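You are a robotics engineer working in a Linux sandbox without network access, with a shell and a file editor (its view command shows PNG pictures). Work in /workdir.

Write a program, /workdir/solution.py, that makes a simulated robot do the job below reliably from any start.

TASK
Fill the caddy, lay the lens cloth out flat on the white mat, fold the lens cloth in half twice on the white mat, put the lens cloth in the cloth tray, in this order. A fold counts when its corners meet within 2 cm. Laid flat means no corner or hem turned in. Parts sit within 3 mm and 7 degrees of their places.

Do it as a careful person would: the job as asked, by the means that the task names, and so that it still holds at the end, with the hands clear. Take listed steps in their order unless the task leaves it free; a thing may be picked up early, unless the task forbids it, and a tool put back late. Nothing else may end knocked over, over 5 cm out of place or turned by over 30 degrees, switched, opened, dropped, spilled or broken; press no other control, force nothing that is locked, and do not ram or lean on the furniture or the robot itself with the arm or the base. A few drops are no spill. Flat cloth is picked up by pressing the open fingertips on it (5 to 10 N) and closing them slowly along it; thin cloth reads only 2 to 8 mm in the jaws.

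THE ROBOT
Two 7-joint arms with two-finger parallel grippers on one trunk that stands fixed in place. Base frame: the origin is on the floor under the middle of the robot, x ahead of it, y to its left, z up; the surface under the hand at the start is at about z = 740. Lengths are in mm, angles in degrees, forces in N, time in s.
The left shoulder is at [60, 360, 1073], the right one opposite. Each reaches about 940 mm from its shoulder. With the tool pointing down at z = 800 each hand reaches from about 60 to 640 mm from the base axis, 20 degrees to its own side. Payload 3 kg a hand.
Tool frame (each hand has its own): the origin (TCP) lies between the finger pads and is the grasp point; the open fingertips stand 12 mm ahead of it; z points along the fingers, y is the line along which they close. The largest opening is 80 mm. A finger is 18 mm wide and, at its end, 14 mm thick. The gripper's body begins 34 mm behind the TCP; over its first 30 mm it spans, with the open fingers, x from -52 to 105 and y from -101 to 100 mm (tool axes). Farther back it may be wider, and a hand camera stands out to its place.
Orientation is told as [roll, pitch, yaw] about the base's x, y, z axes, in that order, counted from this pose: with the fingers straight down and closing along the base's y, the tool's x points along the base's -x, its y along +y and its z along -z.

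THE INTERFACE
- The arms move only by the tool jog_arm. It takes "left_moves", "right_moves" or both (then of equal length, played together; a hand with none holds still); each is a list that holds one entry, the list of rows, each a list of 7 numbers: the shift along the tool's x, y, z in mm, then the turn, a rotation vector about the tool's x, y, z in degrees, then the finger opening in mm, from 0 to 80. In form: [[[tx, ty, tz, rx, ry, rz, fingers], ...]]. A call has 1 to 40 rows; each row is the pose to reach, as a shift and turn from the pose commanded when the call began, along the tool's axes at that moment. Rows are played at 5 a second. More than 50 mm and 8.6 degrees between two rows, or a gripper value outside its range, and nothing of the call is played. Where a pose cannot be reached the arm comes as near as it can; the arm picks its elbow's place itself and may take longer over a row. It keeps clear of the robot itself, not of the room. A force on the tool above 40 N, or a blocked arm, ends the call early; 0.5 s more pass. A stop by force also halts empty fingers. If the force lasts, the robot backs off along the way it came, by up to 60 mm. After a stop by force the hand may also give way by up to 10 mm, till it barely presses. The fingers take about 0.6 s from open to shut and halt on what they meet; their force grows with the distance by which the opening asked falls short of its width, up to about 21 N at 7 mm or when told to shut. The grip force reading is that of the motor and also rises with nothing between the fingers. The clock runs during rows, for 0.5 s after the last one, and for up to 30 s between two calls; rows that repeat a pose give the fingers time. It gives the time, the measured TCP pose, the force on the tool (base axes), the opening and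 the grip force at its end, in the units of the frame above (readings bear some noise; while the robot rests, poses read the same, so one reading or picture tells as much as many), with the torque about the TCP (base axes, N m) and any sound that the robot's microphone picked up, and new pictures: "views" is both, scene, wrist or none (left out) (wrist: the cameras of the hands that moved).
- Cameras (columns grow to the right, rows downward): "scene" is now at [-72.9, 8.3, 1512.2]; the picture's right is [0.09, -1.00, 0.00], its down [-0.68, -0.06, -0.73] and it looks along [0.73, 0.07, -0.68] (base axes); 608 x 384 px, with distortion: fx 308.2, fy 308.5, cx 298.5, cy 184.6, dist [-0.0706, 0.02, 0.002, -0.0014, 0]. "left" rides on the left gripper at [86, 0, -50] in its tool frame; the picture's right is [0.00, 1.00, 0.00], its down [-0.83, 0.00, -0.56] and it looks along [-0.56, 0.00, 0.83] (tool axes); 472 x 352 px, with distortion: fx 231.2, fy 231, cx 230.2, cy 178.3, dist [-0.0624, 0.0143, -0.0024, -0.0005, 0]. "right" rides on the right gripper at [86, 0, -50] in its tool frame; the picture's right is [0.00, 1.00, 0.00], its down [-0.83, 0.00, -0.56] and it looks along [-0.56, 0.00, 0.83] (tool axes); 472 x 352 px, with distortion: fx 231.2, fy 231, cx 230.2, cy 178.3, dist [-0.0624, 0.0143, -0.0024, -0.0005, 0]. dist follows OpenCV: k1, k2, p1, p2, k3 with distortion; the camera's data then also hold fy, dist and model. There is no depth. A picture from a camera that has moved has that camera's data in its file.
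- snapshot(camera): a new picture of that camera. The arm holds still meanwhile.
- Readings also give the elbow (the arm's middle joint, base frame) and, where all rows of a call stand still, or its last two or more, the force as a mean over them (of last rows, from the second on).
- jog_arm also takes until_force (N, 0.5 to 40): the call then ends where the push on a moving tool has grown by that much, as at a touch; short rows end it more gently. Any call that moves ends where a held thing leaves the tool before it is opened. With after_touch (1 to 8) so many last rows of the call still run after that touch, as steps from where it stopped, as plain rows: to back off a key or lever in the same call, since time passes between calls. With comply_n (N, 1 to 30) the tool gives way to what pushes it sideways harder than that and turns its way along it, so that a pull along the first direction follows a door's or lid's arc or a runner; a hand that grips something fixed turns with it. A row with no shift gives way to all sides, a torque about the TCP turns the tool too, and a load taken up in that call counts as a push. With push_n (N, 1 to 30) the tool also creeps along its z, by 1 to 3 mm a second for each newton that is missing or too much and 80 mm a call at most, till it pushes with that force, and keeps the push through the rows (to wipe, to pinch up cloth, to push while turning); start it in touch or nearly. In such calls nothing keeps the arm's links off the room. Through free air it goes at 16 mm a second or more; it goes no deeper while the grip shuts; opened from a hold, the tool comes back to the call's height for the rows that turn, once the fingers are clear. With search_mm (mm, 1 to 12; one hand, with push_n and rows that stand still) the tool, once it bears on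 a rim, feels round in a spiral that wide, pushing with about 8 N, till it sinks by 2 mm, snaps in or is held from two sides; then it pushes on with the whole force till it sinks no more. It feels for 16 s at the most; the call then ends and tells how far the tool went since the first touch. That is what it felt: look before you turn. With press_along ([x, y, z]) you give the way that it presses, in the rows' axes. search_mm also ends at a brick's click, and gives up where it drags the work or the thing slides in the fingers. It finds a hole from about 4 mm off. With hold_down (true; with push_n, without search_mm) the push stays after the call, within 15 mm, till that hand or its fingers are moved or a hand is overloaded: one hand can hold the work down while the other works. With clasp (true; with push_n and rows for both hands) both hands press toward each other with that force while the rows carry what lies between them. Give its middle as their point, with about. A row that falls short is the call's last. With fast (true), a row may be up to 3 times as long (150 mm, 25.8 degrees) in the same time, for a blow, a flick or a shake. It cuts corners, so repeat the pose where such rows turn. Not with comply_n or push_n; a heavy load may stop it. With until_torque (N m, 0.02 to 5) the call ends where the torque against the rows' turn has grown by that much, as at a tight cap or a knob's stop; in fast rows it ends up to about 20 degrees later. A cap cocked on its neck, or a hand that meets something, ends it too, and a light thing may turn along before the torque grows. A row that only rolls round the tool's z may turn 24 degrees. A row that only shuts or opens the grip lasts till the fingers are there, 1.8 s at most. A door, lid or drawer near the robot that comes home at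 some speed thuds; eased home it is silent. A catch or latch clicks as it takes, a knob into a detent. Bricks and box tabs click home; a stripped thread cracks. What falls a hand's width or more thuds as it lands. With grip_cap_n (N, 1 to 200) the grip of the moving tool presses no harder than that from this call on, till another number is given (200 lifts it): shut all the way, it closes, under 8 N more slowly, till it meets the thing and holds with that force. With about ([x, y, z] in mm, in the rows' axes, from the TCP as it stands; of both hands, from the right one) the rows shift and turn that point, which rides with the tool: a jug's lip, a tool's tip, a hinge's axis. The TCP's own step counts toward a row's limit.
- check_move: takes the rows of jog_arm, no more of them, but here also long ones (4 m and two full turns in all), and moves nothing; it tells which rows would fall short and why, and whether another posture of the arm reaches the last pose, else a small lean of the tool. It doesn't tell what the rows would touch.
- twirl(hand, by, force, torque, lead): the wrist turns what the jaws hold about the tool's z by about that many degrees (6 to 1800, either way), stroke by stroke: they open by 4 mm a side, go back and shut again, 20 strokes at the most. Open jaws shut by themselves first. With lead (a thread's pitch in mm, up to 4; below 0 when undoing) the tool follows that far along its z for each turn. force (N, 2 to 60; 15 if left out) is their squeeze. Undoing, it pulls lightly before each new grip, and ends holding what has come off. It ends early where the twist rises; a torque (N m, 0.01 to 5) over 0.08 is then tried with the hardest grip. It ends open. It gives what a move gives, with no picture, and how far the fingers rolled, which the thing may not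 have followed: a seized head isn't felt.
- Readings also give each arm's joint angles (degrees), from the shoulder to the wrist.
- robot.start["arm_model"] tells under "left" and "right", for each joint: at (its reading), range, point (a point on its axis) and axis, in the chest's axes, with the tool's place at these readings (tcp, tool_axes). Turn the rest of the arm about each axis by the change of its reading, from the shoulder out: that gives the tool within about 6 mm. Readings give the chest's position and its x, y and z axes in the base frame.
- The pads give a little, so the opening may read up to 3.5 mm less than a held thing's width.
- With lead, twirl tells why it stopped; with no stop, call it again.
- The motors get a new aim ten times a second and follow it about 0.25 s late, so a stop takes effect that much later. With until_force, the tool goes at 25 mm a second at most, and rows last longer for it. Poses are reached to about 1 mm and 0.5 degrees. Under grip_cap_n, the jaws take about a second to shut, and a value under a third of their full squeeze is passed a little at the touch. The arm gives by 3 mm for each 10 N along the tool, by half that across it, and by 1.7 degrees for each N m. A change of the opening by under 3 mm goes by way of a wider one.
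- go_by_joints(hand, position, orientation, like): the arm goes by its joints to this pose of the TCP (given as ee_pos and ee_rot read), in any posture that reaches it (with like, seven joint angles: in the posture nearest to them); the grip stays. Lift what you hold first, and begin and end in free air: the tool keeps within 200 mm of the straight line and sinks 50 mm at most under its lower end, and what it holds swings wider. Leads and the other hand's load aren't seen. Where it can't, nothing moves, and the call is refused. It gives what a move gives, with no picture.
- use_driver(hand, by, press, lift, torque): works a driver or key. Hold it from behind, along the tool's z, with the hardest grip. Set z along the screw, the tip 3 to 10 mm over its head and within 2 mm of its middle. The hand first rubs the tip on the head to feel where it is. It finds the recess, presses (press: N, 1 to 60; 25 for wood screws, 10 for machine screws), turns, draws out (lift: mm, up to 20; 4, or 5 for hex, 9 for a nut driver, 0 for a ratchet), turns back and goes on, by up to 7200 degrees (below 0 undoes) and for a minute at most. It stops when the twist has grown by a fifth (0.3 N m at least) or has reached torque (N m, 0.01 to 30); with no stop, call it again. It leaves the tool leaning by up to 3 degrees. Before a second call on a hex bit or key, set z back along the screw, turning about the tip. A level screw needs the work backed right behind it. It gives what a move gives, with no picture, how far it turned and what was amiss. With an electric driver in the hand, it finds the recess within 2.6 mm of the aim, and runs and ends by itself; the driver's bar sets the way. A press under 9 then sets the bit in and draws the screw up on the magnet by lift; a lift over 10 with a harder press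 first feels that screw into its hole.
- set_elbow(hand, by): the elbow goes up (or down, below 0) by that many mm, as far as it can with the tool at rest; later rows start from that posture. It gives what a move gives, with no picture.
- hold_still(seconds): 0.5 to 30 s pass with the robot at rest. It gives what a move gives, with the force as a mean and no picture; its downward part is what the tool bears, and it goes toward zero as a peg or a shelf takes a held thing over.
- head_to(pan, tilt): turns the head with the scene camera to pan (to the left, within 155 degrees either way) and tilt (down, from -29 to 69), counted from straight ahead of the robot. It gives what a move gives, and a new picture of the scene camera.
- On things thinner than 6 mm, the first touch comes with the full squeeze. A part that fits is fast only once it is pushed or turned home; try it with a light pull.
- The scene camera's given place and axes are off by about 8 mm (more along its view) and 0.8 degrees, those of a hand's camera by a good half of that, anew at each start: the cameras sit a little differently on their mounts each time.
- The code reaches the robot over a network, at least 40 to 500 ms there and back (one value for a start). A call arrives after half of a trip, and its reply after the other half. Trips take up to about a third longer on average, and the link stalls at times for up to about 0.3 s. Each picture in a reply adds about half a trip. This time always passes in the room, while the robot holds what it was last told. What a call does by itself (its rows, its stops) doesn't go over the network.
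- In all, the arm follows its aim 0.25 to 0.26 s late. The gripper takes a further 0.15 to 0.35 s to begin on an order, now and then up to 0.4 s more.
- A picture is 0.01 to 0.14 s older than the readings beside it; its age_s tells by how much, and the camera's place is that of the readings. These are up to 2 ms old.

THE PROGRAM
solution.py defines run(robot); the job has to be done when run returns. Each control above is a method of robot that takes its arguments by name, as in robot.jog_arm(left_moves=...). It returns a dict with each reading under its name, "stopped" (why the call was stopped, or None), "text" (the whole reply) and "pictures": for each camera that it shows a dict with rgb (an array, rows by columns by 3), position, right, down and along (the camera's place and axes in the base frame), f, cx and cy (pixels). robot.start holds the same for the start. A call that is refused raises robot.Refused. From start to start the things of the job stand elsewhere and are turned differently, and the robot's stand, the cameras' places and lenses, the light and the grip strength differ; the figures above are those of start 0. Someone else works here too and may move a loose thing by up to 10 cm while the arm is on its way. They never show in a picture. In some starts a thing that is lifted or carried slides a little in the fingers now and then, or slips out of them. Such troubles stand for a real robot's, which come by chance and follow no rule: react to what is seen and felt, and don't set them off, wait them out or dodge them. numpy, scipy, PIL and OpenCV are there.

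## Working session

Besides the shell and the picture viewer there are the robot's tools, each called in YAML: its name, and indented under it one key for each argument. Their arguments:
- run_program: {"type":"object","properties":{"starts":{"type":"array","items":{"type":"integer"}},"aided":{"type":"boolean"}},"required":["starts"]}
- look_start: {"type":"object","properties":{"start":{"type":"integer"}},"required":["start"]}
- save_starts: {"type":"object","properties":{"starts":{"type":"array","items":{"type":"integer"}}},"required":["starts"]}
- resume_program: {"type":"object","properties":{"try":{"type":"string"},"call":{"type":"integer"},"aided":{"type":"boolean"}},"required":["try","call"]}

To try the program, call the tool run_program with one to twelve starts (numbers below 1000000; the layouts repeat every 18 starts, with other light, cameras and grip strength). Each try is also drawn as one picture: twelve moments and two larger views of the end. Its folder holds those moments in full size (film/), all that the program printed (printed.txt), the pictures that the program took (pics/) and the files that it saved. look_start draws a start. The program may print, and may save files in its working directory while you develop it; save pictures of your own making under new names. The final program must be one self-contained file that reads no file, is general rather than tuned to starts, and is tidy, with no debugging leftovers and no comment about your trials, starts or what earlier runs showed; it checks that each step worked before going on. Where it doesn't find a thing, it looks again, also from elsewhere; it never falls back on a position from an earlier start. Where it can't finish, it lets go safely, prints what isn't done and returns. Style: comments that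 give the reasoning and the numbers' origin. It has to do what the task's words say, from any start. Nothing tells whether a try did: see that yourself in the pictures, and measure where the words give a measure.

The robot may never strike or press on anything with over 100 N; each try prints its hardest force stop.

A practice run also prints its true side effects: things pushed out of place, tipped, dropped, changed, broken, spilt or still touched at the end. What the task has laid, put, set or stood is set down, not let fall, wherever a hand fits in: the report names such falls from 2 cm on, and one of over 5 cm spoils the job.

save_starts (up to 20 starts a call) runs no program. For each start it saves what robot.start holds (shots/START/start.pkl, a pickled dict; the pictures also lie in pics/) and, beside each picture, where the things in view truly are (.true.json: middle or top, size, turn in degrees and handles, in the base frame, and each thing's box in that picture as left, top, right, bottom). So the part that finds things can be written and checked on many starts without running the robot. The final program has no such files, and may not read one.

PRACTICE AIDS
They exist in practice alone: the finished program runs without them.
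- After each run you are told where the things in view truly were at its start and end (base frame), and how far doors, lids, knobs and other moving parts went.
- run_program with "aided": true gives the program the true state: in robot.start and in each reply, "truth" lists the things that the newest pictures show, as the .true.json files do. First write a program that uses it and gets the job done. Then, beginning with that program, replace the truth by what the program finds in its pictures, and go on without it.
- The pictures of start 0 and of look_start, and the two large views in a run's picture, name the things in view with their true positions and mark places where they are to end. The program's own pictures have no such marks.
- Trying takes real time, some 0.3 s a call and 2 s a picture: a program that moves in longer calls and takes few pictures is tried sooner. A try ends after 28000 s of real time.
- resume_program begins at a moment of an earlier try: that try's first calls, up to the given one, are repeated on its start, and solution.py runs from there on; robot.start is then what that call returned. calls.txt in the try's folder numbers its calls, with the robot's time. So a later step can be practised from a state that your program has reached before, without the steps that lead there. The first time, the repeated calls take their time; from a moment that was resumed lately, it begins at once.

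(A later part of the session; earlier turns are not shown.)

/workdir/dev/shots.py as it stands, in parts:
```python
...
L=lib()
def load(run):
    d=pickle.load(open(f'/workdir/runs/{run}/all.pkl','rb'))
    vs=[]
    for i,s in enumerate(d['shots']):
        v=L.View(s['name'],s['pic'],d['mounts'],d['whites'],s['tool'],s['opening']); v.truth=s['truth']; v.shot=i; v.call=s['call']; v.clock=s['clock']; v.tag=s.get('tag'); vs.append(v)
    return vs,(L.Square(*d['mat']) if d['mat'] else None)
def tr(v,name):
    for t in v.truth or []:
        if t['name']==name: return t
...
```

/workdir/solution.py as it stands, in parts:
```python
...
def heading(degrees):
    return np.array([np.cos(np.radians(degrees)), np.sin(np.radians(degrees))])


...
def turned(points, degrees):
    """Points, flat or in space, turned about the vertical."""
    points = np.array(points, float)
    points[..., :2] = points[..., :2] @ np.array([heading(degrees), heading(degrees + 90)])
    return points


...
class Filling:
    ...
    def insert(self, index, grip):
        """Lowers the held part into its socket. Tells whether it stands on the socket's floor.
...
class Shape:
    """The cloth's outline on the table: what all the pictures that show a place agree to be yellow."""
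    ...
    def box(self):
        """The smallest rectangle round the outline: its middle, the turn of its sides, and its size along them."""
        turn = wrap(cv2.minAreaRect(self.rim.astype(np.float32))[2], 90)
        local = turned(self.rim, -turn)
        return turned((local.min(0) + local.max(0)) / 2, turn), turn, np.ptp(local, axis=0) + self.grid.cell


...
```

```bash
cd /workdir; for f in dev/mk.sh dev/dbg.py dev/log.py dev/cl.py dev/r16.py dev/restore.py dev/lg.sh dev/last.sh dev/shots.py dev/cadlog.py src/85_fold.py; do echo "#### $f"; cat $f; done; ls; ls tries 2>/dev/null | tail -5
```

```text
#### dev/mk.sh
#!/bin/bash
cd /workdir; cat $(ls src/*.py | grep -v 99_) dev/dbg.py dev/log.py "$@" > solution.py; python3 -c "import py_compile;py_compile.compile('solution.py',doraise=True)" && python3 -m pyflakes solution.py 2>/dev/null | head
#### dev/dbg.py

# ---- development aids (never part of the final program)
import pickle, time
_T0=time.time()
def truth_of(r,name):
    for t in r.get('truth',[]) or []:
        if t['name']==name: return t
def keep(obj,name):
    pickle.dump(obj,open(name+'.pkl','wb'))
def say(arms,tag,hands=HANDS):
    r=arms.reply
    print(f"[{r['clock']:.0f}s] {tag} "+' | '.join(f"{h[0]} {np.round(arms.measured(h),1).tolist()} w{arms.width(h)} F{r[h+'_force']}" for h in hands)+(f" STOP {r['stopped']}" if r['stopped'] else ''))
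def tcloth(r,tag=''):
    t=truth_of(r,'lens cloth')
    if t: print('   CLOTH',tag,[[int(v) for v in c] for c in t['own_corners']],'top',t['top_z'],'open',t['lies_open'])
    return t
#### dev/log.py

_LOG=open('log.txt','w')
def log(*a):
    print(*a,file=_LOG); _LOG.flush()
def fmt(v):
    if isinstance(v,np.ndarray): return str(np.round(v,1).tolist()) if v.size<=12 else f'<{v.shape}>'
    if isinstance(v,(float,np.floating)): return f'{v:.2f}'
    if isinstance(v,(list,tuple)): return '('+', '.join(fmt(x) for x in v[:8])+')'
    if isinstance(v,dict): return '{'+', '.join(f'{k}:{fmt(x)}' for k,x in v.items())+'}'
    if hasattr(v,'name'): return str(v.name)
    return str(v)[:60]
_CLOCK=[0,0]
def trace(cls,*names):
    for n in names:
        def mk(f,n=n):
            def g(self,*a,**k):
                r=f(self,*a,**k); log(f'[{_CLOCK[0]:.0f}s c{_CLOCK[1]}] {n}{fmt(a)} -> {fmt(r)}'); return r
            return g
        setattr(cls,n,mk(getattr(cls,n)))
class Spy:
    def __init__(s,r): s._r=r; s.start=r.start; s.Refused=r.Refused; s.last=None
    def __getattr__(s,n):
        f=getattr(s._r,n)
        def g(**k):
            r=f(**k); _CLOCK[1]+=1; s.last=r
            if isinstance(r,dict) and 'clock' in r:
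                _CLOCK[0]=r['clock']
                if r.get('stopped') and 'as much as was asked' not in str(r['stopped']) : log(f'[{r["clock"]:.0f}s c{_CLOCK[1]}] !! {n} stopped: {r["stopped"]}')
                if r.get('sound'): log('   sound',r['sound'])
            return r
        return g
_look=Bench.look; _SHOTS=[]
def _look2(self,name):
    v=_look(self,name); r=self.robot.last
    _SHOTS.append(dict(name=name,pic=r['pictures'][name],tool=v.tool,opening=v.opening,truth=r.get('truth'),clock=_CLOCK[0],call=_CLOCK[1]))
    v.shot=len(_SHOTS)-1; v.truth=r.get('truth'); return v
Bench.look=_look2
def save_all(bench):
    keep(dict(shots=_SHOTS,mounts=bench.mounts,whites=bench.whites,mat=bench.mat and (bench.mat.middle,bench.mat.turn,bench.mat.side)),'all')
#### dev/cl.py

# ---- cloth experiment helpers
def tc(v):
    t=truth_of({'truth':v.truth},'lens cloth')
    return t and f"own {[[int(x) for x in c] for c in t['own_corners']]} top {t['top_z']} open {t['lies_open']}"
_lk3=Bench.look
def _lk4(self,name):
    v=_lk3(self,name)
    if getattr(self,'cloth_log',0): log(f'[{_CLOCK[0]:.0f}s c{_CLOCK[1]}] shot {v.shot} {name}',tc(v))
    return v
Bench.look=_lk4
_ht=hanging_tip
def hanging_tip(views,top):
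    r=_ht(views,top); log('  tip',fmt(r)); return r
_ca=Handling.carry
def _ca2(self,ways,**k):
    _ca(self,ways,**k)
    for h,w in ways.items():
        g=w[-1][0] if isinstance(w[-1],tuple) else w[-1]; e=self.arms.measured(h)-g
        if np.abs(e).max()>6 and 'push_n' not in k: log(f'   c{_CLOCK[1]} off',h,fmt(g),fmt(e),self.arms.reply[h+'_joint angles'])
Handling.carry=_ca2
_pi=Handling.pinch
def _pi2(self,takes,*a,**k):
    try: _pi(self,takes,*a,**k)
    finally: log(f'[{_CLOCK[0]:.0f}s c{_CLOCK[1]}] pinch',*[f'{h[0]} {fmt(self.arms.measured(h))} w{self.arms.width(h)} F{self.arms.reply[h+"_force"][2]}' for h in takes])
Handling.pinch=_pi2
trace(Handling,'stretch')
def begin(robot):
    if 'left_ee_pos' not in robot.start: robot.start=robot.hold_still(seconds=.5)
    return Bench(Spy(robot))
def desc(s):
    mid,turn,size=s.box()
    log('  shape area',fmt(s.area/280**2),'box',fmt(mid),fmt(turn),fmt(size),'corners',[(c[0].astype(int).tolist(),int(c[2])) for c in s.corners()],'hems',len(s.hems()))
#### dev/r16.py

def restore(b,yaws=None):
    b.mounts.update({k:np.array(v) for k,v in {'left': [5.965, -3.74, -4.088, -0.413, 0.325, -0.173], 'right': [0.003, 3.167, -1.528, -0.15, 0.297, 0.058], 'scene': [3.009, -2.056, 7.556, 0.297, 0.921, 0.218]}.items()})
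    b.whites.update({k:np.array(v) for k,v in {'left': [186.664, 189.113, 178.617], 'right': [184.641, 187.355, 177.5], 'scene': [184.559, 188.711, 184.0]}.items()})
    b.mat=Square([739.397, 100.58],-0.04595152634190408,339.46473047210947); b.tray=Square([848.0, -212.0],1.0,190); b.cloth_log=1
    for h in HANDS:
        if b.arms.width(h)<14: b.arms.opening[h]=0

#### dev/restore.py
import sys,pickle,numpy as np
sys.path.insert(0,'/workdir/dev')
from shots import *
run=sys.argv[1]; d=pickle.load(open(f'/workdir/runs/{run}/all.pkl','rb')); vs,mat=load(run); t=L.find_tray(vs[:6])
r=lambda a:[round(float(x),3) for x in a]
print(f'''
def restore(b,yaws=None):
    b.mounts.update({{k:np.array(v) for k,v in { {k:r(v) for k,v in d['mounts'].items()} }.items()}})
    b.whites.update({{k:np.array(v) for k,v in { {k:r(v) for k,v in d['whites'].items()} }.items()}})
    b.mat=Square({r(mat.middle)},{mat.turn},{mat.side}); b.tray=Square({r(t.middle)},{t.turn},190); b.cloth_log=1
    for h in HANDS:
        if b.arms.width(h)<14: b.arms.opening[h]=0
''')
#### dev/lg.sh
#!/bin/bash
# compact cloth log of a run
f=/workdir/runs/$1/log.txt; if grep -q '^filled' $f; then sed -n '/^filled/,$p' $f; else cat $f; fi | sed 's/\[[0-9]*s c\([0-9]*\)\] /c\1 /; s/, /,/g' | grep -v "${2:-XXXX}" | cut -c1-${W:-175}
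#### dev/last.sh
#!/bin/bash
# log and contact sheet of the newest run: last.sh cols scale ids
cd /workdir; date +%H:%M; r=$(ls runs | tail -1); echo $r; dev/lg.sh $r; python3 dev/shots.py tmp/a.png $1 $2 $r:$3
#### dev/shots.py
import sys; sys.path.insert(0,'/workdir/dev')
from load import *
L=lib()
def load(run):
    d=pickle.load(open(f'/workdir/runs/{run}/all.pkl','rb'))
    vs=[]
    for i,s in enumerate(d['shots']):
        v=L.View(s['name'],s['pic'],d['mounts'],d['whites'],s['tool'],s['opening']); v.truth=s['truth']; v.shot=i; v.call=s['call']; v.clock=s['clock']; v.tag=s.get('tag'); vs.append(v)
    return vs,(L.Square(*d['mat']) if d['mat'] else None)
def tr(v,name):
    for t in v.truth or []:
        if t['name']==name: return t
def img(v,scale=1,label=None):
    im=np.clip(v.raw,0,255).astype(np.uint8)[...,::-1].copy()
    if scale!=1: im=cv2.resize(im,None,fx=scale,fy=scale,interpolation=cv2.INTER_CUBIC if scale>1 else cv2.INTER_AREA)
    cv2.putText(im,label or f'{v.shot} {v.name} c{v.call}',(3,12),0,0.42,(0,255,255),1)
    return im
def dots(im,px,scale,col=(0,0,255),r=1):
    for p in np.reshape(px,(-1,2)): cv2.circle(im,(int(round((p[0]+.5)*scale-.5)),int(round((p[1]+.5)*scale-.5))),r,col,-1)
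def sheet(ims,cols,out):
    h=max(i.shape[0] for i in ims); w=max(i.shape[1] for i in ims)
    rows=-(-len(ims)//cols); S=np.zeros((rows*h,cols*w,3),np.uint8)
    for k,i in enumerate(ims): S[k//cols*h:k//cols*h+i.shape[0],k%cols*w:k%cols*w+i.shape[1]]=i
    cv2.imwrite(out,S)
if __name__=='__main__':
    out,cols,scale=sys.argv[1],int(sys.argv[2]),float(sys.argv[3]); ims=[]
    for a in sys.argv[4:]:
        run,ids=a.split(':'); vs,_=load(run)
        for t in ids.split(','):
            r=range(int(t.split('-')[0]),min(int(t.split('-')[1])+1,len(vs))) if '-' in t[1:] else [int(t)]
            ims+=[img(vs[i],scale) for i in r if i<len(vs)]
    sheet(ims,cols,out)
#### dev/cadlog.py

trace(Filling,'plan','route','search','stand_up','approach','refit','free_spot')
_sk=Filling.seek
def _sk2(self,part,views,*a,**k):
    r=_sk(self,part,views,*a,**k); t=next((t for t in (truth_of({'truth':v.truth},part.name) for v in views) if t),None)
    log('  seek',part.name,[v.shot for v in views],fmt(r),r and fmt(part.place+part.axes[:,2]*part.height/2),r and fmt(part.axes[:,2]),'true',t and (t['centre'],t['tilt'])); return r
Filling.seek=_sk2
_fc=Filling.find_caddy
def _fc2(self,*a):
    _fc(self,*a); log('  caddy',fmt(self.caddy.middle),fmt(self.caddy.turn),fmt(self.found),[self.seated(i) for i in range(5)])
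Filling.find_caddy=_fc2
_LAST={}
_lk=Bench.look
def _lk2(self,name):
    v=_lk(self,name)
    for t in v.truth or []:
        c=np.array(t.get('centre',t.get('top')),float); o=_LAST.get(t['name'])
        near=v.tool is not None and dist(c[:2],v.tool[:2])<30
        if o is not None and dist(o,c)>2.5 and not near: log(f'   MOVED shot {v.shot}',t['name'],o,'->',c,'tilt',t.get('tilt'))
        _LAST[t['name']]=c
    return v
Bench.look=_lk2
def true_in_tool(view,part):
    t=truth_of({'truth':view.truth},part.name)
    return t and ((np.array(t['centre'])-view.tool[:3])@axes(view.tool),t['tilt'])
_gi=Grip.__init__
def _gi2(self,part,view):
    _gi(self,part,view); self.t0=true_in_tool(view,part)
    log(f'  grip shot {view.shot}',part.name,'est',fmt(self.place+self.axes[:,2]*part.height/2),'true',fmt(self.t0),'w',view.opening)
Grip.__init__=_gi2
_gu=Grip.update
def _gu2(self,view):
    _gu(self,view); t=true_in_tool(view,self.part)
    log(f'  update shot {view.shot}',self.part.name,'moved',fmt(self.moved),'est',fmt(self.place+self.axes[:,2]*self.part.height/2),'true',fmt(t),'w',view.opening)
    if t and self.t0 and (dist(t[0],self.t0[0])>2.2 or t[1]>3): log('SLID',self.part.name,fmt(t[0]-self.t0[0]),t[1],'moved',fmt(self.moved))
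    elif self.moved[0]>6 and self.moved[1]>1.6: log('false slip',self.part.name,fmt(self.moved))
Grip.update=_gu2
_ins=Filling.insert
def _ins2(self,*a):
    r=_ins(self,*a); log('  insert',a[0],r,fmt(self.note)); 
    if len(self.note)>1 or not r: log('RETRY insert',a[0],r,len(self.note))
    return r
Filling.insert=_ins2
_cf=Filling.confirm
def _cf2(self,i,v):
    r=_cf(self,i,v); log(f'  confirm shot {v.shot}',i,r,fmt([float(x) for x in self.verdict])); return r
Filling.confirm=_cf2

_fl=fit_leaning
def fit_leaning(views,part,*a):
    r=_fl(views,part,*a); t=truth_of({'truth':views[0].truth},part.name); log('  leaning',fmt(r[0]),fmt(r[1]+r[2][:,2]*part.height/2),fmt(r[2][:,2]*57),'true',t and (t['centre'],t['tilt'])); return r
#### src/85_fold.py


class Folding(Handling):
    """Folds the flat cloth twice and puts it in the tray."""

    def fold_first(self, shape):
        """Lifts the cloth by its middle line, so that the halves hang side by side, and lays them down together."""
        middle, turn, size = shape.box()
        gap = size[1] - 2 * self.INSET[1]
        self.pinch({h: within_reach(h, pose(middle + SIDE[h] * gap / 2 * heading(turn + 90), self.TOUCH,
                                            turn - 90 * SIDE[h]), 8) for h in HANDS})
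        self.together({h: shifted(self.arms.aim[h], z=170) for h in HANDS}, step=25)
        self.lay_toward(gap, 130, np.array([self.mat.middle[0] - 135, middle[1]]))
        self.release(HANDS, 40)

    def scoop(self, hand, edge, inward, opening=60.0):
        """Takes all layers at an edge: one fingertip slides on the mat, the other presses on the cloth."""
        take = pose(edge + (opening / 2 - 8) * inward, self.TOUCH, wrap(azimuth(inward) + 90, 180), 4 * inward)
        self.pinch({hand: within_reach(hand, take, 8)}, opening, 5.5)

    def fold_second(self, shape):
        middle, turn, size = shape.box()
        hand = "left" if self.mat.middle[1] > 0 else "right"
        out = SIDE[hand] * heading(turn + 90)
        self.scoop(hand, middle + size[1] / 2 * out, -out)
        out, end = np.array([0, SIDE[hand]]), self.mat.middle + [-70, 25 * SIDE[hand]]

        def at(along, z):
            return within_reach(hand, pose(end + along * out, MAT_TOP + z))

        self.carry({hand: [shifted(self.arms.aim[hand], *(-30 * out), 100), at(50, 290)]}, step=25, rest=2)
        self.bench.look("scene")
        self.carry({hand: [at(50, 252), at(-10, 220), at(-150, 105)]}, step=20, rest=1)
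        self.bench.look(hand)
        self.carry({hand: [at(-110, 95)]}, step=20, rest=1)
        self.bench.look(hand)
        self.carry({hand: [at(-75, 60), at(-62, 30)]}, step=15, rest=1)
        self.bench.look(hand)
        self.smooth_out([hand], out)
__pycache__
dev
pics
runs
shots
solution.py
src
start0
tmp
```

```bash
cd /workdir; grep -n "def \|^class " src/60_caddy.py src/40_parts.py; sed -n '/def run/,$p' src/60_caddy.py; sed -n '/def obstacles/,/^$/p' src/60_caddy.py; ls runs | tail -30; cat dev/load.py
```

```text
src/60_caddy.py:4:class Grip:
src/60_caddy.py:7:    def __init__(self, part, view):
src/60_caddy.py:13:    def placed(self, tool):
src/60_caddy.py:16:    def plumb(self, near, foot):
src/60_caddy.py:22:    def fit(self, view):
src/60_caddy.py:33:    def update(self, view):
src/60_caddy.py:49:class Filling:
src/60_caddy.py:56:    def __init__(self, bench):
src/60_caddy.py:63:    def run(self):
src/60_caddy.py:88:    def above(self, p):
src/60_caddy.py:92:    def travel(self, goal, opening):
src/60_caddy.py:96:    def look_at(self, xy, yaw=0.0, z=905.0):
src/60_caddy.py:102:    def sweep(self):
src/60_caddy.py:109:    def find_caddy(self, views, near=None):
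src/60_caddy.py:133:    def measure_caddy(self, view, rough, span, hiding):
src/60_caddy.py:143:    def ground(self, xy):
src/60_caddy.py:146:    def seek(self, part, views, fallen=True):
src/60_caddy.py:166:    def taken(self, part, place):
src/60_caddy.py:170:    def search(self, index):
src/60_caddy.py:184:    def two_views(self, point):
src/60_caddy.py:187:    def refit(self, part, view, span=12.0):
src/60_caddy.py:195:    def review(self, view):
src/60_caddy.py:203:    def still_there(self, part, view):
src/60_caddy.py:208:    def seated(self, index):
src/60_caddy.py:213:    def confirm(self, index, view):
src/60_caddy.py:224:    def obstacles(self, part):
src/60_caddy.py:228:    def worth(self, p, opening, obstacles):
src/60_caddy.py:238:    def plan(self, index):
src/60_caddy.py:245:        def best(foot, askew, yaws, lean, opening, near_yaw):
src/60_caddy.py:265:    def route(self, part, take, put):
src/60_caddy.py:282:    def free_spot(self, part, poses_at):
src/60_caddy.py:291:    def approach(self, part, plan):
src/60_caddy.py:321:    def let_go(self, part, opening):
src/60_caddy.py:328:    def transfer(self, index):
src/60_caddy.py:349:    def stand_up(self, part):
src/60_caddy.py:357:        def plan():
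src/60_caddy.py:373:        def poses_at(xy):
src/60_caddy.py:393:    def holds(self):
src/60_caddy.py:397:    def insert(self, index, grip):
src/60_caddy.py:422:            def stage(back, depth, angle):
src/60_caddy.py:440:    def entry(self, part, grip, level, tilt):
src/60_caddy.py:447:        def room(toward):
src/60_caddy.py:461:    def move_caddy(self, caddy):
src/60_caddy.py:468:    def seat(self, index):
src/40_parts.py:7:def circle(radius, count=24):
src/40_parts.py:11:def lathed(*rings):
src/40_parts.py:15:def boxed(length, width, *heights):
src/40_parts.py:19:class Part:
src/40_parts.py:27:    def __init__(self, name, pieces, mark, grip, *widths):
src/40_parts.py:35:    def lean(self):
src/40_parts.py:39:    def upright(self):
src/40_parts.py:43:    def lying(self):
src/40_parts.py:46:    def solids(self, place, part_axes):
src/40_parts.py:49:    def skin(self, place=None, part_axes=None):
src/40_parts.py:62:def make_parts():
src/40_parts.py:80:def outline(view, part, place, part_axes):
src/40_parts.py:109:def colour_match(view, pixels, normals, colours, leave_out=("", "white")):
src/40_parts.py:120:def edge_match(view, pixels, normals, colours):
src/40_parts.py:126:def whole_match(view, pixels, normals, colours):
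src/40_parts.py:130:def match_at(view, part, place, part_axes):
src/40_parts.py:135:def nudged(views, part, place, part_axes, ways, trials, match, pivot):
src/40_parts.py:153:def stances(part, lying):
src/40_parts.py:164:def fit_part(view, part, xy, ground, lying=False, span=12.0):
src/40_parts.py:184:def fit_leaning(views, part, socket, level_axes):
src/40_parts.py:199:def label_up(view, part, place, part_axes):
src/40_parts.py:207:def mark_spots(views, part, lying, tray):
src/40_parts.py:217:class Caddy:
src/40_parts.py:226:    def __init__(self, middle, turn):
src/40_parts.py:229:    def socket(self, index):
src/40_parts.py:232:    def covers(self, xy):
src/40_parts.py:235:    def skin(self):
src/40_parts.py:239:    def rims(cls, wider):
src/40_parts.py:247:def find_caddy(views, mat):
src/40_parts.py:260:def fit_caddy(view, rough, span, hiding=()):
src/40_parts.py:272:    def contrast(middles, turn):
    def run(self):
        self.find_caddy(self.bench.first_views)
        for index, part in enumerate(self.parts):
            if not self.seated(index):
                self.seek(part, self.bench.first_views, fallen=False)
        for _ in range(3):
            for index, part in enumerate(self.parts):
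                for _ in range(16):
                    if self.seated(index):
                        break
                    if part.place is None:
                        self.search(index)
                    elif part.lying:
                        self.stand_up(part)
                    else:
                        self.transfer(index)
                if not self.seated(index):
                    raise Trouble(f"the {part.name} is not in the caddy")
            self.find_caddy([], self.caddy)
            if all(self.seated(i) for i in range(len(self.parts))):
                return
        raise Trouble("the caddy is not filled")

    # ---- looking

    def above(self, p):
        """The pose raised till fingertips and palm pass over everything on the table."""
        return shifted(p, z=self.CLEAR - min(p[2] - TIP, palm_height(p)))

    def travel(self, goal, opening):
        here = self.arms.aim[self.hand]
        self.arms.go(self.hand, at_height(here, max(here[2], self.above(here)[2])), (goal, opening), rest=3)

    def look_at(self, xy, yaw=0.0, z=905.0):
        """A picture with xy in its middle, where the camera's axis meets things 25 tall."""
        back = 0.675 * (z + 50 - TABLE - 25) - 86
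        self.travel(within_reach(self.hand, pose(xy - back * heading(yaw), z, yaw)), 80)
        return self.bench.look(self.hand)

    def sweep(self):
        """Pictures of the table round the caddy and the mat, for when a thing is not where it was."""
        aside = SIDE[self.hand] * np.array([0, 1.0])
        middle = self.bench.mat.middle + [-60, 0]
        for offset, yaw in ((300, 0), (100, -40), (500, 30), (300, -90), (-150, -30)):
            yield self.look_at(middle + offset * aside, yaw * SIDE[self.hand], 1000)

    def find_caddy(self, views, near=None):
        """Measures the caddy from above and sees which parts stand in it."""
        views = list(views)
        for extra in itertools.chain([None], self.sweep()):
            views += [extra] if extra else []
            rough = find_caddy(views, self.bench.mat) if views else near
            if rough is None:
                continue
            view = self.look_at(rough.middle, z=925)
            inside = [self.seated(i) for i in range(len(self.parts))]
            hiding = [s for i, p in enumerate(self.parts) if inside[i]
                      for s in p.solids(lifted(rough.socket(i), Caddy.FLOOR), turned(np.eye(3), rough.turn).T)]
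            caddy = self.measure_caddy(view, rough, 6 if rough is near else 18, hiding)
            if caddy is None:
                continue
            self.caddy, self.home = caddy, caddy.middle if self.home is None or rough is not near else self.home
            for index, part in enumerate(self.parts):
                if self.confirm(index, view):
                    part.place, part.axes = self.seat(index)
                elif inside[index]:
                    part.place = None
            return
        raise Trouble("the caddy was not found")

    def measure_caddy(self, view, rough, span, hiding):
        """The rims stand out by 0.11 to 0.19 where the fit is right, and by under 0.07 elsewhere. Parts in the
        caddy hide and shade them, but then these show that it has stayed. None if it is not there."""
        caddy, contrast = fit_caddy(view, rough, span, hiding)
        self.found = contrast
        if contrast > 0.085:
            return caddy
        stayed = any(self.seated(i) and self.confirm(i, view) for i in range(len(self.parts)))
        return self.caddy if stayed else None

    def ground(self, xy):
        return Caddy.RIM if self.caddy.covers(xy) else self.bench.ground(xy)

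    def seek(self, part, views, fallen=True):
        """Looks for the part in these pictures, and notes where it is. Gives the match, or 0."""
        best = (self.SURE, None, None)
        for lying in (False, True)[:1 + fallen]:
            for spot in mark_spots(views, part, lying, self.bench.tray)[:4]:
                seeing = [v for v in views if v.tool is not None
                          and sample(v.mask("clear"), v.pixels(lifted([spot], TABLE + 30)))[0] > 0.5]
                seeing = sorted(seeing, key=lambda v: dist(v.place[:2], spot))[:2]
                for view, ground in itertools.product(seeing, {self.ground(spot), self.bench.ground(spot)}):
                    match, place, part_axes = fit_part(view, part, spot, ground, lying, span=18)
                    # Standing and lying can look alike from one side, but not from two.
                    if fallen and match > best[0]:
                        match = np.mean([match_at(v, part, place, part_axes) for v in seeing])
                    if match > best[0] and not self.taken(part, place + part_axes[:, 2] * part.mark_height):
                        best = (match, place, part_axes)
        if best[1] is None:
            return 0.0
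        _, part.place, part.axes = best
        return best[0]

    def taken(self, part, place):
        """Whether a find is only another part that is known to stand there."""
        return any(p is not part and p.place is not None and dist(p.place[:2], place[:2]) < 24 for p in self.parts)

    def search(self, index):
        """Looks at the part's socket, under the hand and round the table, and makes sure of a find from two sides."""
        part, here = self.parts[index], self.arms.aim[self.hand][:2]
        match, part.place, part.axes = fit_leaning(self.two_views(self.caddy.socket(index)), part, *self.seat(index))
        if match > 1.25 and not self.taken(part, part.place + part.axes[:, 2] * part.mark_height):
            if part.lean < 4 and part.place[2] < Caddy.FLOOR + 3:
                part.place, part.axes = self.seat(index)
            return
        for view in itertools.chain((self.look_at(here, z=980) for _ in range(1)), self.sweep()):
            if self.seek(part, [view]) and self.seek(part, self.two_views(part.place + part.axes[:, 2] * part.height / 2)) > 1.25:
                return
        part.place = None
        raise Trouble(f"the {part.name} was not found")

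    def two_views(self, point):
        return [self.look_at(point[:2], azimuth(outward(self.hand, point)) + turn, 920) for turn in (-50, 40)]

    def refit(self, part, view, span=12.0):
        """Fits the part anew near where it was, and gives the match."""
        mark = (part.place + part.mark_height * part.axes[:, 2])[:2]
        match, place, part_axes = fit_part(view, part, mark, self.ground(mark), part.lying, span)
        if match > self.SURE:
            part.place, part.axes = place, part_axes
        return match

    def review(self, view):
        """Brings the places of all loose parts up to date: one that has moved must not get in the hand's way.
        Gives those that the picture should show and does not."""
        loose = [p for i, p in enumerate(self.parts) if p.place is not None and not self.seated(i)
                 and (p.upright or p.lying)]
        shown = [p for p in loose if sample(view.mask("clear"), view.pixels(p.skin()[::5])).mean() > 0.8]
        return [p for p in shown if not self.still_there(p, view) and self.seek(p, [view], p.lying) < 1.25]

    def still_there(self, part, view):
        """A weak match, as of a white cap against the mat, will do if it has the part where it was."""
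        before, match = part.place, self.refit(part, view)
        return match > (self.SURE if dist(part.place, before) < 5 else 1.25)

    def seated(self, index):
        part = self.parts[index]
        return (part.place is not None and part.upright and self.caddy is not None and dist(part.place[:2], self.caddy.socket(index)) < 3
                and abs(part.place[2] - Caddy.FLOOR) < 3)

    def confirm(self, index, view):
        """Tells whether the picture shows the part down in its socket, rather than on the rim or not at all."""
        part, (socket, upright) = self.parts[index], self.seat(index)
        down, up = (nudged([view], part, socket + [0, 0, z], upright, np.eye(6)[:3], spread((1, 1), (1, 1), (2, 1)),
                           whole_match, socket) for z in (0, Caddy.RIM - Caddy.FLOOR))
        self.verdict = (down[0], up[0])
        # A part in its socket matches 1.3 to 1.9, an empty socket under 0.75.
        return down[0] > max(up[0], 0.95)

    # ---- planning

    def obstacles(self, part):
        return np.concatenate([self.caddy.skin()] + [p.skin() for p in self.parts
                                                     if p is not part and p.place is not None])

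    def worth(self, p, opening, obstacles):
        """How good a gripping pose is: room round the hand first, then reach. Below 0 it will not do."""
        near = obstacles[np.linalg.norm(obstacles[:, :2] - p[:2], axis=1) < 190]
        gaps = [hand_gap(shifted(p, z=z), opening, near) for z in (0, 15, 30, 50)] if len(near) else []
        gap, reach = min(gaps + [palm_height(p) - MAT_TOP]), spare_reach(self.hand, p)
        gap = min(gap, WORK_AREA[1][0] - palm_corners(p)[:, 0].max())
        if gap < 2 or reach < 6 or yaw_room(self.hand, p) < 0:
            return min(gap - 2, reach - 6, yaw_room(self.hand, p)) - 50
        return min(gap, 12) + min(reach, 30) / 4

    def plan(self, index):
        """Gives the pose and the opening for taking the part, and notes the pose for setting it down.

        The hand may lean about the line along which it closes, by the same angle in both; the part stays upright.
        """
        part, obstacles = self.parts[index], self.obstacles(self.parts[index])

        def best(foot, askew, yaws, lean, opening, near_yaw):
            poses = [tipped(pose(foot, foot[2] + part.grip, yaw, lean * heading(yaw)), foot, unit(part.axes[:2, 2]), askew)
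                     for yaw in yaws]
            return max(((self.worth(p, opening, obstacles) - 0.01 * abs(p[3] - near_yaw), p) for p in poses),
                       key=lambda c: c[0])

        any_yaw, both_ends = np.arange(-225, 226, 15), np.array([-360, -180, 0, 180])
        plans = []
        for (across, width), lean in itertools.product(zip((0, 90), part.widths), (0, 10, 20, 30, -10, -20)):
            put_yaws, take_yaws = (any_yaw if part.is_round else turn + across + both_ends
                                   for turn in (self.caddy.turn, azimuth(part.axes[:, 0])))
            put_worth, put = best(self.seat(index)[0], 0, put_yaws, lean, width + 10, 0)
            for room in (18, 10):
                take_worth, take = best(part.place, part.lean, take_yaws, lean, width + room, put[3])
                # A plain, wide-open grip on the broad faces is worth a few mm of room.
                plain = 0.3 * room - 0.15 * abs(lean) - 0.1 * across
                plans.append((put_worth + take_worth + plain, take, put, width + room, width))
        _, take, self.put, opening, self.width = max(plans, key=lambda p: p[0])
        return take, opening

    def route(self, part, take, put):
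        """The way for carrying: as low as clears all things, round them if need be, so that little can come of a
        slip. It leaves 17 under the foot, since a part may slide that far down in the fingers."""
        obstacles, radius = self.obstacles(part), np.linalg.norm(part.points[:, :2], axis=1).max()
        detours = [(0, 0)] + list(itertools.product((-70, -130), (0, -70, 70)))
        for foot, detour in itertools.product(np.arange(Caddy.RIM + 18, self.CLEAR + 12, 12), detours):
            start, end = (at_height(p, foot + part.grip) for p in (take, put))
            via = shifted(end, *detour)
            via[3:] += (start - end)[3:] * dist(via[:2], end[:2]) / (dist(via[:2], end[:2]) + dist(via[:2], start[:2]))
            way = np.concatenate([np.linspace(start, via, 16), np.linspace(via, end, 8)])
            tall = obstacles[obstacles[:, 2] > foot - 17, :2]
            gaps = np.array([(hand_gap(p, self.width, obstacles),
                              np.linalg.norm(tall - p[:2], axis=1).min(initial=99) - radius) for p in way])
            if np.all(gaps.min(0) >= np.minimum(10, gaps[[0, -1]].min(0) - 1)):
                break
        return [start, via, end]

    def free_spot(self, part, poses_at):
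        """The best of the poses that poses_at gives for spots on the mat."""
        obstacles = self.obstacles(part)
        spots = self.bench.mat.middle + spread((60, 60), (60, 60)) + [-30, 40 * SIDE[self.hand]]
        return max((p for xy in spots for p in poses_at(xy)), key=lambda p: self.worth(p, 80, obstacles)
                   + min(np.linalg.norm(obstacles[:, :2] - p[:2], axis=1).min(), 130) / 10)

    # ---- doing

    def approach(self, part, plan):
        """Brings the open hand down round the part. plan gives the pose for that and the opening, from the part's
        place as last seen. Tells whether the part is there as planned."""
        arms, hand, upright = self.arms, self.hand, part.upright
        # The part may have been moved meanwhile, so the aim is taken from straight above it.
        for attempt in range(5):
            take, opening = plan()
            if attempt and dist(arms.aim[hand][:2], take[:2]) < 15 and dist(arms.aim[hand][3:], take[3:]) < 12:
                break
            self.travel(self.above(take), opening)
            if part in self.review(self.bench.look(hand)) or part.upright != upright:
                part.place = None
                return False
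        before = shifted(take, *(45 * (np.array([0, 0, 1]) if part.lying else part.axes[:, 2])))
        arms.go(hand, (self.above(before), opening), before, step=25)
        if not arms.go(hand, take, step=5, rest=3, until_force=8):
            self.let_go(part, opening)
            return False
        seen = part.place
        if upright and (self.refit(part, self.bench.look(hand), 6) < self.NEAR or dist(part.place, seen) > 5):
            self.let_go(part, opening)
            return False
        take[:2] += (part.place - seen)[:2]
        if dist(arms.measured(hand)[:2], take[:2]) > 1.5:
            arms.trim(hand, take)
        arms.grip({hand: 0}, rows=2)
        if not self.holds():
            self.let_go(part, opening)
        return part.place is not None

    def let_go(self, part, opening):
        """Opens the hand and raises it. Where the part is now has to be seen anew."""
        self.arms.grip({self.hand: opening}, rows=2)
        here = self.arms.aim[self.hand]
        self.arms.go(self.hand, at_height(here, max(here[2], self.above(here)[2])), step=30, rest=2)
        part.place = None

    def transfer(self, index):
        """One try at taking the part to its socket. Whatever comes of it, the hand ends empty."""
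        part, arms, hand = self.parts[index], self.arms, self.hand
        if not self.approach(part, lambda: self.plan(index)):
            return
        grip, take = Grip(part, self.bench.look(hand)), arms.aim[hand]
        way = self.route(part, take, self.put)
        if not part.upright:
            way.insert(0, shifted(take, *(16 * part.axes[:, 2])))
        way.append(at_height(way[-1], Caddy.RIM + 18 + part.grip))
        seated = arms.go(hand, *way, step=30, rest=3) and self.holds() and self.insert(index, grip)
        if not seated and self.holds():
            arms.go(hand, *way[::-1], at_height(take, take[2] + 20), step=25)
            arms.go(hand, shifted(take, z=-4), step=4, until_force=3)
        self.let_go(part, self.width + 10)
        if seated and self.confirm(index, self.bench.look(hand)):
            part.place, part.axes = self.seat(index)
        if self.caddy_lost:
            self.caddy_lost = False
            self.find_caddy([], self.caddy)

    def stand_up(self, part):
        """One try at standing a fallen part on a free spot of the mat.

        The hand takes it leaning 21 degrees toward the foot and swings on by 90; in both poses the palm just clears
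        the table. Where that first pose can't be had, the part is only laid down a better way round.
        """
        arms, hand, height = self.arms, self.hand, 46.0

        def plan():
            skin = (part.skin() - part.place) @ part.axes
            across = skin[abs(skin[:, 2] - height) < 9] @ part.axes.T[:, :2] @ left_of(part.axes[:2, 2])
            self.width, spot = np.ptp(across), part.place + height * part.axes[:, 2]
            opening, footward = min(self.width + 22, 80), azimuth(-part.axes[:2, 2])
            low = max(spot[2], self.ground(spot) + 16)
            poses = [within_reach(hand, pose(spot, low, footward + turn)) for turn in (-360, -180, 0, 180)]
            poses += [pose(spot, low, footward + turn, 21 * heading(footward)) for turn in (-360, 0)]
            worths = np.array([self.worth(p, opening, self.obstacles(part)) for p in poses]) + [0, 0, 0, 0, 30, 30]
            self.standing = worths.argmax() > 3
            return poses[worths.argmax()], opening

        if not self.approach(part, plan):
            return
        take = arms.aim[hand]

        def poses_at(xy):
            out = azimuth(outward(hand, xy))
            if self.standing:
                return [pose(xy, MAT_TOP + height, yaw, -69 * heading(yaw))
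                        for yaw in out - SIDE[hand] * np.array([175, 150, 125])]
            return [pose(xy, take[2] - self.ground(take) + MAT_TOP, out + turn, turned(take[4:], out + turn - take[3]))
                    for turn in SIDE[hand] * np.array([45, -135])]

        put = self.free_spot(part, poses_at)
        level = pose(put, 0, put[3], turned(take[4:], put[3] - take[3]))
        if arms.go(hand, self.above(take), self.above(level), self.above(put), shifted(put, z=18), step=30):
            arms.go(hand, shifted(put, z=-6), step=3, until_force=2.5)
        opening = min(self.width + 22, 80)
        arms.grip({hand: opening}, rows=2)
        if self.standing:
            # Back along the fingers first, or the palm would catch the part's top.
            back = shifted(arms.aim[hand], *(-45 * axes(put)[:, 2]))
            arms.go(hand, back, self.above(back), self.above(pose(put, 0, put[3])), step=30)
        self.let_go(part, opening)

    def holds(self):
        # The pads give by up to 3.5.
        return self.width - 6 < self.arms.width(self.hand) < self.width + 4

    def insert(self, index, grip):
        """Lowers the held part into its socket. Tells whether it stands on the socket's floor.

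        The sockets leave 1 mm a side, no more than the arm's own play. So the foot goes in tilted, with its low
        edge well inside the rim; the slanting edge then centres it as a chamfer would.
        """
        part, arms, hand = self.parts[index], self.arms, self.hand
        self.note = []
        for tilt, inside, press in ((13, 3.0, 0.3), (15, 4.0, 1.5), (15, 5.0, 3.0)):
            view = self.bench.look(hand)
            grip.update(view)
            hiding = part.solids(*grip.placed(view.tool))
            hiding += [s for i, p in enumerate(self.parts) if self.seated(i) for s in p.solids(p.place, p.axes)]
            caddy = self.measure_caddy(view, self.caddy, 6, hiding)
            if caddy is None:
                self.caddy_lost = True
                return False
            self.move_caddy(caddy)
            socket, clear = lifted(self.caddy.socket(index), Caddy.RIM), arms.aim[hand]
            level = grip.plumb(clear, socket)
            if not part.is_round:
                level[3] += wrap(self.caddy.turn - azimuth(grip.placed(level)[1][:, 0]), 180)
                level = grip.plumb(level, socket)
            toward, edge, dip = self.entry(part, grip, level, tilt)

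            def stage(back, depth, angle):
                # The tilted flank overhangs the foot's edge; back counts from the flank at the rim's height.
                back += max(depth, 0) * np.tan(np.radians(angle))
                return shifted(tipped(level, edge, toward, angle), *(-back * toward), -depth)

            deep = Caddy.RIM - Caddy.FLOOR
            arms.go(hand, stage(inside, -10, tilt), stage(inside, -3, tilt), step=8, turn=5, rest=1)
            arms.go(hand, stage(inside, 1.5, tilt), stage(-press, 2.5, tilt), stage(-press, dip + 1.5, tilt),
                    stage(-press, dip + 3, 0), stage(0, deep + 4, 0), step=2, turn=2, until_force=7)
            self.note.append((self.found, self.caddy.middle, toward, arms.measured(hand)[2] - level[2] + deep))
            if not self.holds():
                return False
            # After a slide in the fingers the floor comes that much earlier than reckoned, but the rim comes 15.
            if arms.measured(hand)[2] < level[2] - deep + 5:
                return True
            arms.go(hand, shifted(arms.aim[hand], z=12), clear, step=8, turn=5, rest=3)
        return False

    def entry(self, part, grip, level, tilt):
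        """The way to tilt the part that leaves most room: that direction, the foot's lowest point, and how deep
        this gets before the foot's sides meet the rim. A box goes in corner first."""
        obstacles, (place, part_axes) = self.obstacles(part), grip.placed(level)
        foot = part.points[part.points[:, 2] == 0] @ part_axes.T + place
        tall = obstacles[obstacles[:, 2] > Caddy.RIM + 5]

        def room(toward):
            p = tipped(level, foot[np.argmax(foot[:, :2] @ toward)], toward, tilt)
            beside = cdist(part.skin(*grip.placed(p))[::3], tall[::3]).min() if len(tall) else 10
            # The foot may nudge the caddy a little that way, which had best be toward where it stood.
            homeward = np.clip(toward @ (self.home - self.caddy.middle), -2, 2)
            # The part can swing between the pads, but has to follow a tilt across them.
            across = abs(toward @ axes(level)[:2, 1])
            return self.worth(p, self.width, obstacles) + min(beside, 10) + 1.5 * homeward + 8 * across

        toward = max(heading(level[3] + (np.arange(0, 360, 30) if part.is_round else np.arange(45, 360, 90))).T,
                     key=room)
        dip = np.sin(np.radians(tilt)) * np.abs(part.points[part.points[:, 2] == 0, 1]).max()
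        return toward, foot[np.argmax(foot[:, :2] @ toward)], dip

    def move_caddy(self, caddy):
        """Notes the caddy's new place; what stands in it has gone along."""
        inside = [i for i in range(len(self.parts)) if self.seated(i)]
        self.caddy = caddy
        for i in inside:
            self.parts[i].place, self.parts[i].axes = self.seat(i)

    def seat(self, index):
        return lifted(self.caddy.socket(index), Caddy.FLOOR), turned(np.eye(3), self.caddy.turn).T

    def obstacles(self, part):
        return np.concatenate([self.caddy.skin()] + [p.skin() for p in self.parts
                                                     if p is not part and p.place is not None])

026_start1
026_start13
026_start16
026_start3
026_start6
027_start1
028_start16
029_start16
030_start16
031_start16
032_start16
033_start16
034_start16
035_start16
036_start16
037_start16
038_start16
039_start16
040_start16
041_start16
042_start16
043_start16
044_start16
045_start16
046_start16
047_start16
048_start16
049_start16
050_start16
051_start16
import sys,json,glob,pickle,os
import numpy as np,cv2
sys.path.insert(0,'/workdir')
def lib():
    ns={}
    src=''.join(open(f).read() for f in sorted(glob.glob('/workdir/src/*.py')))
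    open('/workdir/tmp/_lib.py','w').write(src)
    sys.path.insert(0,'/workdir/tmp')
    import importlib,_lib
    importlib.reload(_lib)
    return _lib
def pic(path):
    base=path.rsplit('.',1)[0] if path.endswith(('.png','.json')) else path
    d=json.load(open(base+'.json')); d['rgb']=cv2.imread(base+'.png')[...,::-1].copy()
    return d
def camname(path): return os.path.basename(path).split('.')[0].split('_')[-1]
def zero(): return {c:np.zeros(6) for c in('left','right','scene')},{c:np.array([200.,200,200]) for c in('left','right','scene')}
```

View /workdir/start0/pics/000_scene.png

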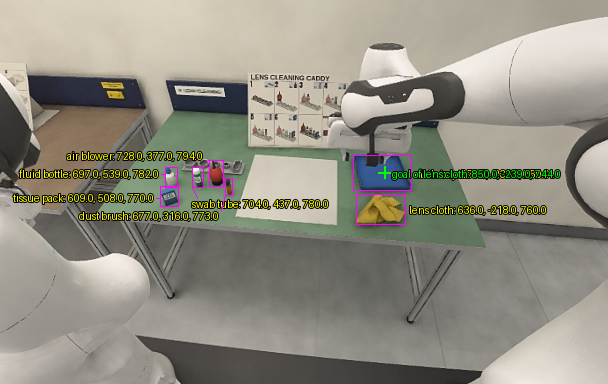

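```bash
cd /workdir; ls runs/048_start16; tail -8 runs/048_start16/calls.txt | cut -c1-420; grep -n "50" runs/048_start16/solution.py 2>/dev/null | tail -5 | cut -c1-260
cat > dev/t_box.py <<'E'
import sys; sys.path.insert(0,'/workdir/dev')
from shots import *
for run in sys.argv[1:]:
    vs,mat=load(run)
    for v in vs:
        if v.tool is None or abs(v.tool[2]-1030)>4 or abs(v.tool[3])>5: continue
        t=tr(v,'lens cloth')
        if not t: continue
        s=L.Shape([v])
        if s.area<15000: continue
        m,turn,size=s.box(); tips=s.rim[np.argmax(s.rim@L.heading(turn+45+90*np.arange(4)),0)]
        loc=abs(L.turned(tips-m,-turn)); cut=(size/2-loc).sum(1)
        c=np.array(t['own_corners'],float)
        from scipy import ndimage
        whole=s.shown[ndimage.binary_dilation(s.mask,iterations=2)].mean()
        print(run,v.shot,'area %.3f'%(s.area/280**2),m.round(),round(turn),size.round(),'cut',cut.round(),'whole %.3f'%whole,'open',t['lies_open'],'top',t['top_z'],'true sides',np.linalg.norm(c-np.roll(c,1,0),axis=1).round())
E
python3 dev/t_box.py $(ls runs | grep -E '^0(26|28|29|30|31|47|48)')
```

```text
all.pkl
calls.txt
film
film.png
log.txt
pics
printed.txt
solution.py
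193 426.6 s jog_arm
194 426.8 s snapshot
195 440.3 s jog_arm
196 440.5 s snapshot
197 441.7 s jog_arm
198 447.3 s jog_arm
199 449.0 s jog_arm
200 449.2 s snapshot
1641:        take = pose(tip + 50 * to_right + 30 * to_left, self.TOUCH, azimuth(to_left))
1694:        self.carry({hand: [shifted(self.arms.aim[hand], *(-30 * out), 100), at(50, 290)]}, step=25, rest=2)
1696:        self.carry({hand: [at(50, 252), at(-10, 220), at(-150, 105)]}, step=20, rest=1)
1805:    st=[(depth+50,depth+40),(depth+50,depth+8),(depth-10,depth-25),(25,45),(0,24)]
1842:        A.play({h:[(F(ye-d,10),w) for d,w in ((0,10),(0,20),(8,30),(18,40),(28,50),(38,50),(45,50),(45,50))] for h,F in (('left',L),('right',R))}); b.look('left')
026_start0 37 area 0.194 [ 627. -221.] -29 [166. 132.] cut [15.  8. 82. 32.] whole 1.000 open 0.22 top 802.0 true sides [ 83.  95.  23. 150.]
026_start0 49 area 0.681 [647.  68.] -1 [207. 276.] cut [21.  8.  5.  8.] whole 0.981 open 0.79 top 758.0 true sides [263. 169. 275. 170.]
026_start13 37 area 0.279 [549. -59.] -45 [217. 158.] cut [ 39.  25. 107.  50.] whole 1.000 open 0.3 top 792.0 true sides [205.  77.  85. 202.]
026_start16 37 area 0.322 [ 594. -215.] 35 [152. 219.] cut [11. 76. 39. 15.] whole 1.000 open 0.33 top 797.0 true sides [192. 117.  42. 199.]
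026_start16 49 area 0.594 [632.  66.] 0 [183. 285.] cut [19. 15.  6. 22.] whole 0.979 open 0.71 top 759.0 true sides [264. 124. 276. 137.]
026_start3 37 area 0.303 [569. -99.] 37 [151. 208.] cut [32. 50. 62. 14.] whole 1.000 open 0.33 top 789.0 true sides [159.  84.  68. 139.]
028_start16 0 area 0.875 [727.  69.] 4 [266. 278.] cut [12. 14. 11. 30.] whole 1.000 open 0.93 top 764.0 true sides [275. 245. 271. 255.]
029_start16 1 area 0.253 [ 626. -201.] -30 [220. 131.] cut [49. 30. 31. 11.] whole 0.970 open 0.33 top 797.0 true sides [192. 117.  42. 199.]
030_start16 0 area 0.866 [722.  70.] 5 [262. 277.] cut [10. 13. 11. 19.] whole 1.000 open 0.91 top 765.0 true sides [274. 252. 264. 256.]
030_start16 1 area 0.954 [680.  86.] 1 [280. 277.] cut [17. 14.  6. 13.] whole 1.000 open 1.0 top 749.0 true sides [271. 277. 271. 271.]
047_start16 8 area 0.260 [681.  65.] 4 [146. 151.] cut [16. 16. 19. 16.] whole 1.000 open 0.28 top 765.0 true sides [14. 11. 21.  4.]
048_start16 2 area 0.256 [649.  79.] -1 [150. 150.] cut [12. 24. 28.  8.] whole 1.000 open 0.28 top 765.0 true sides [11. 10. 15.  7.]
```

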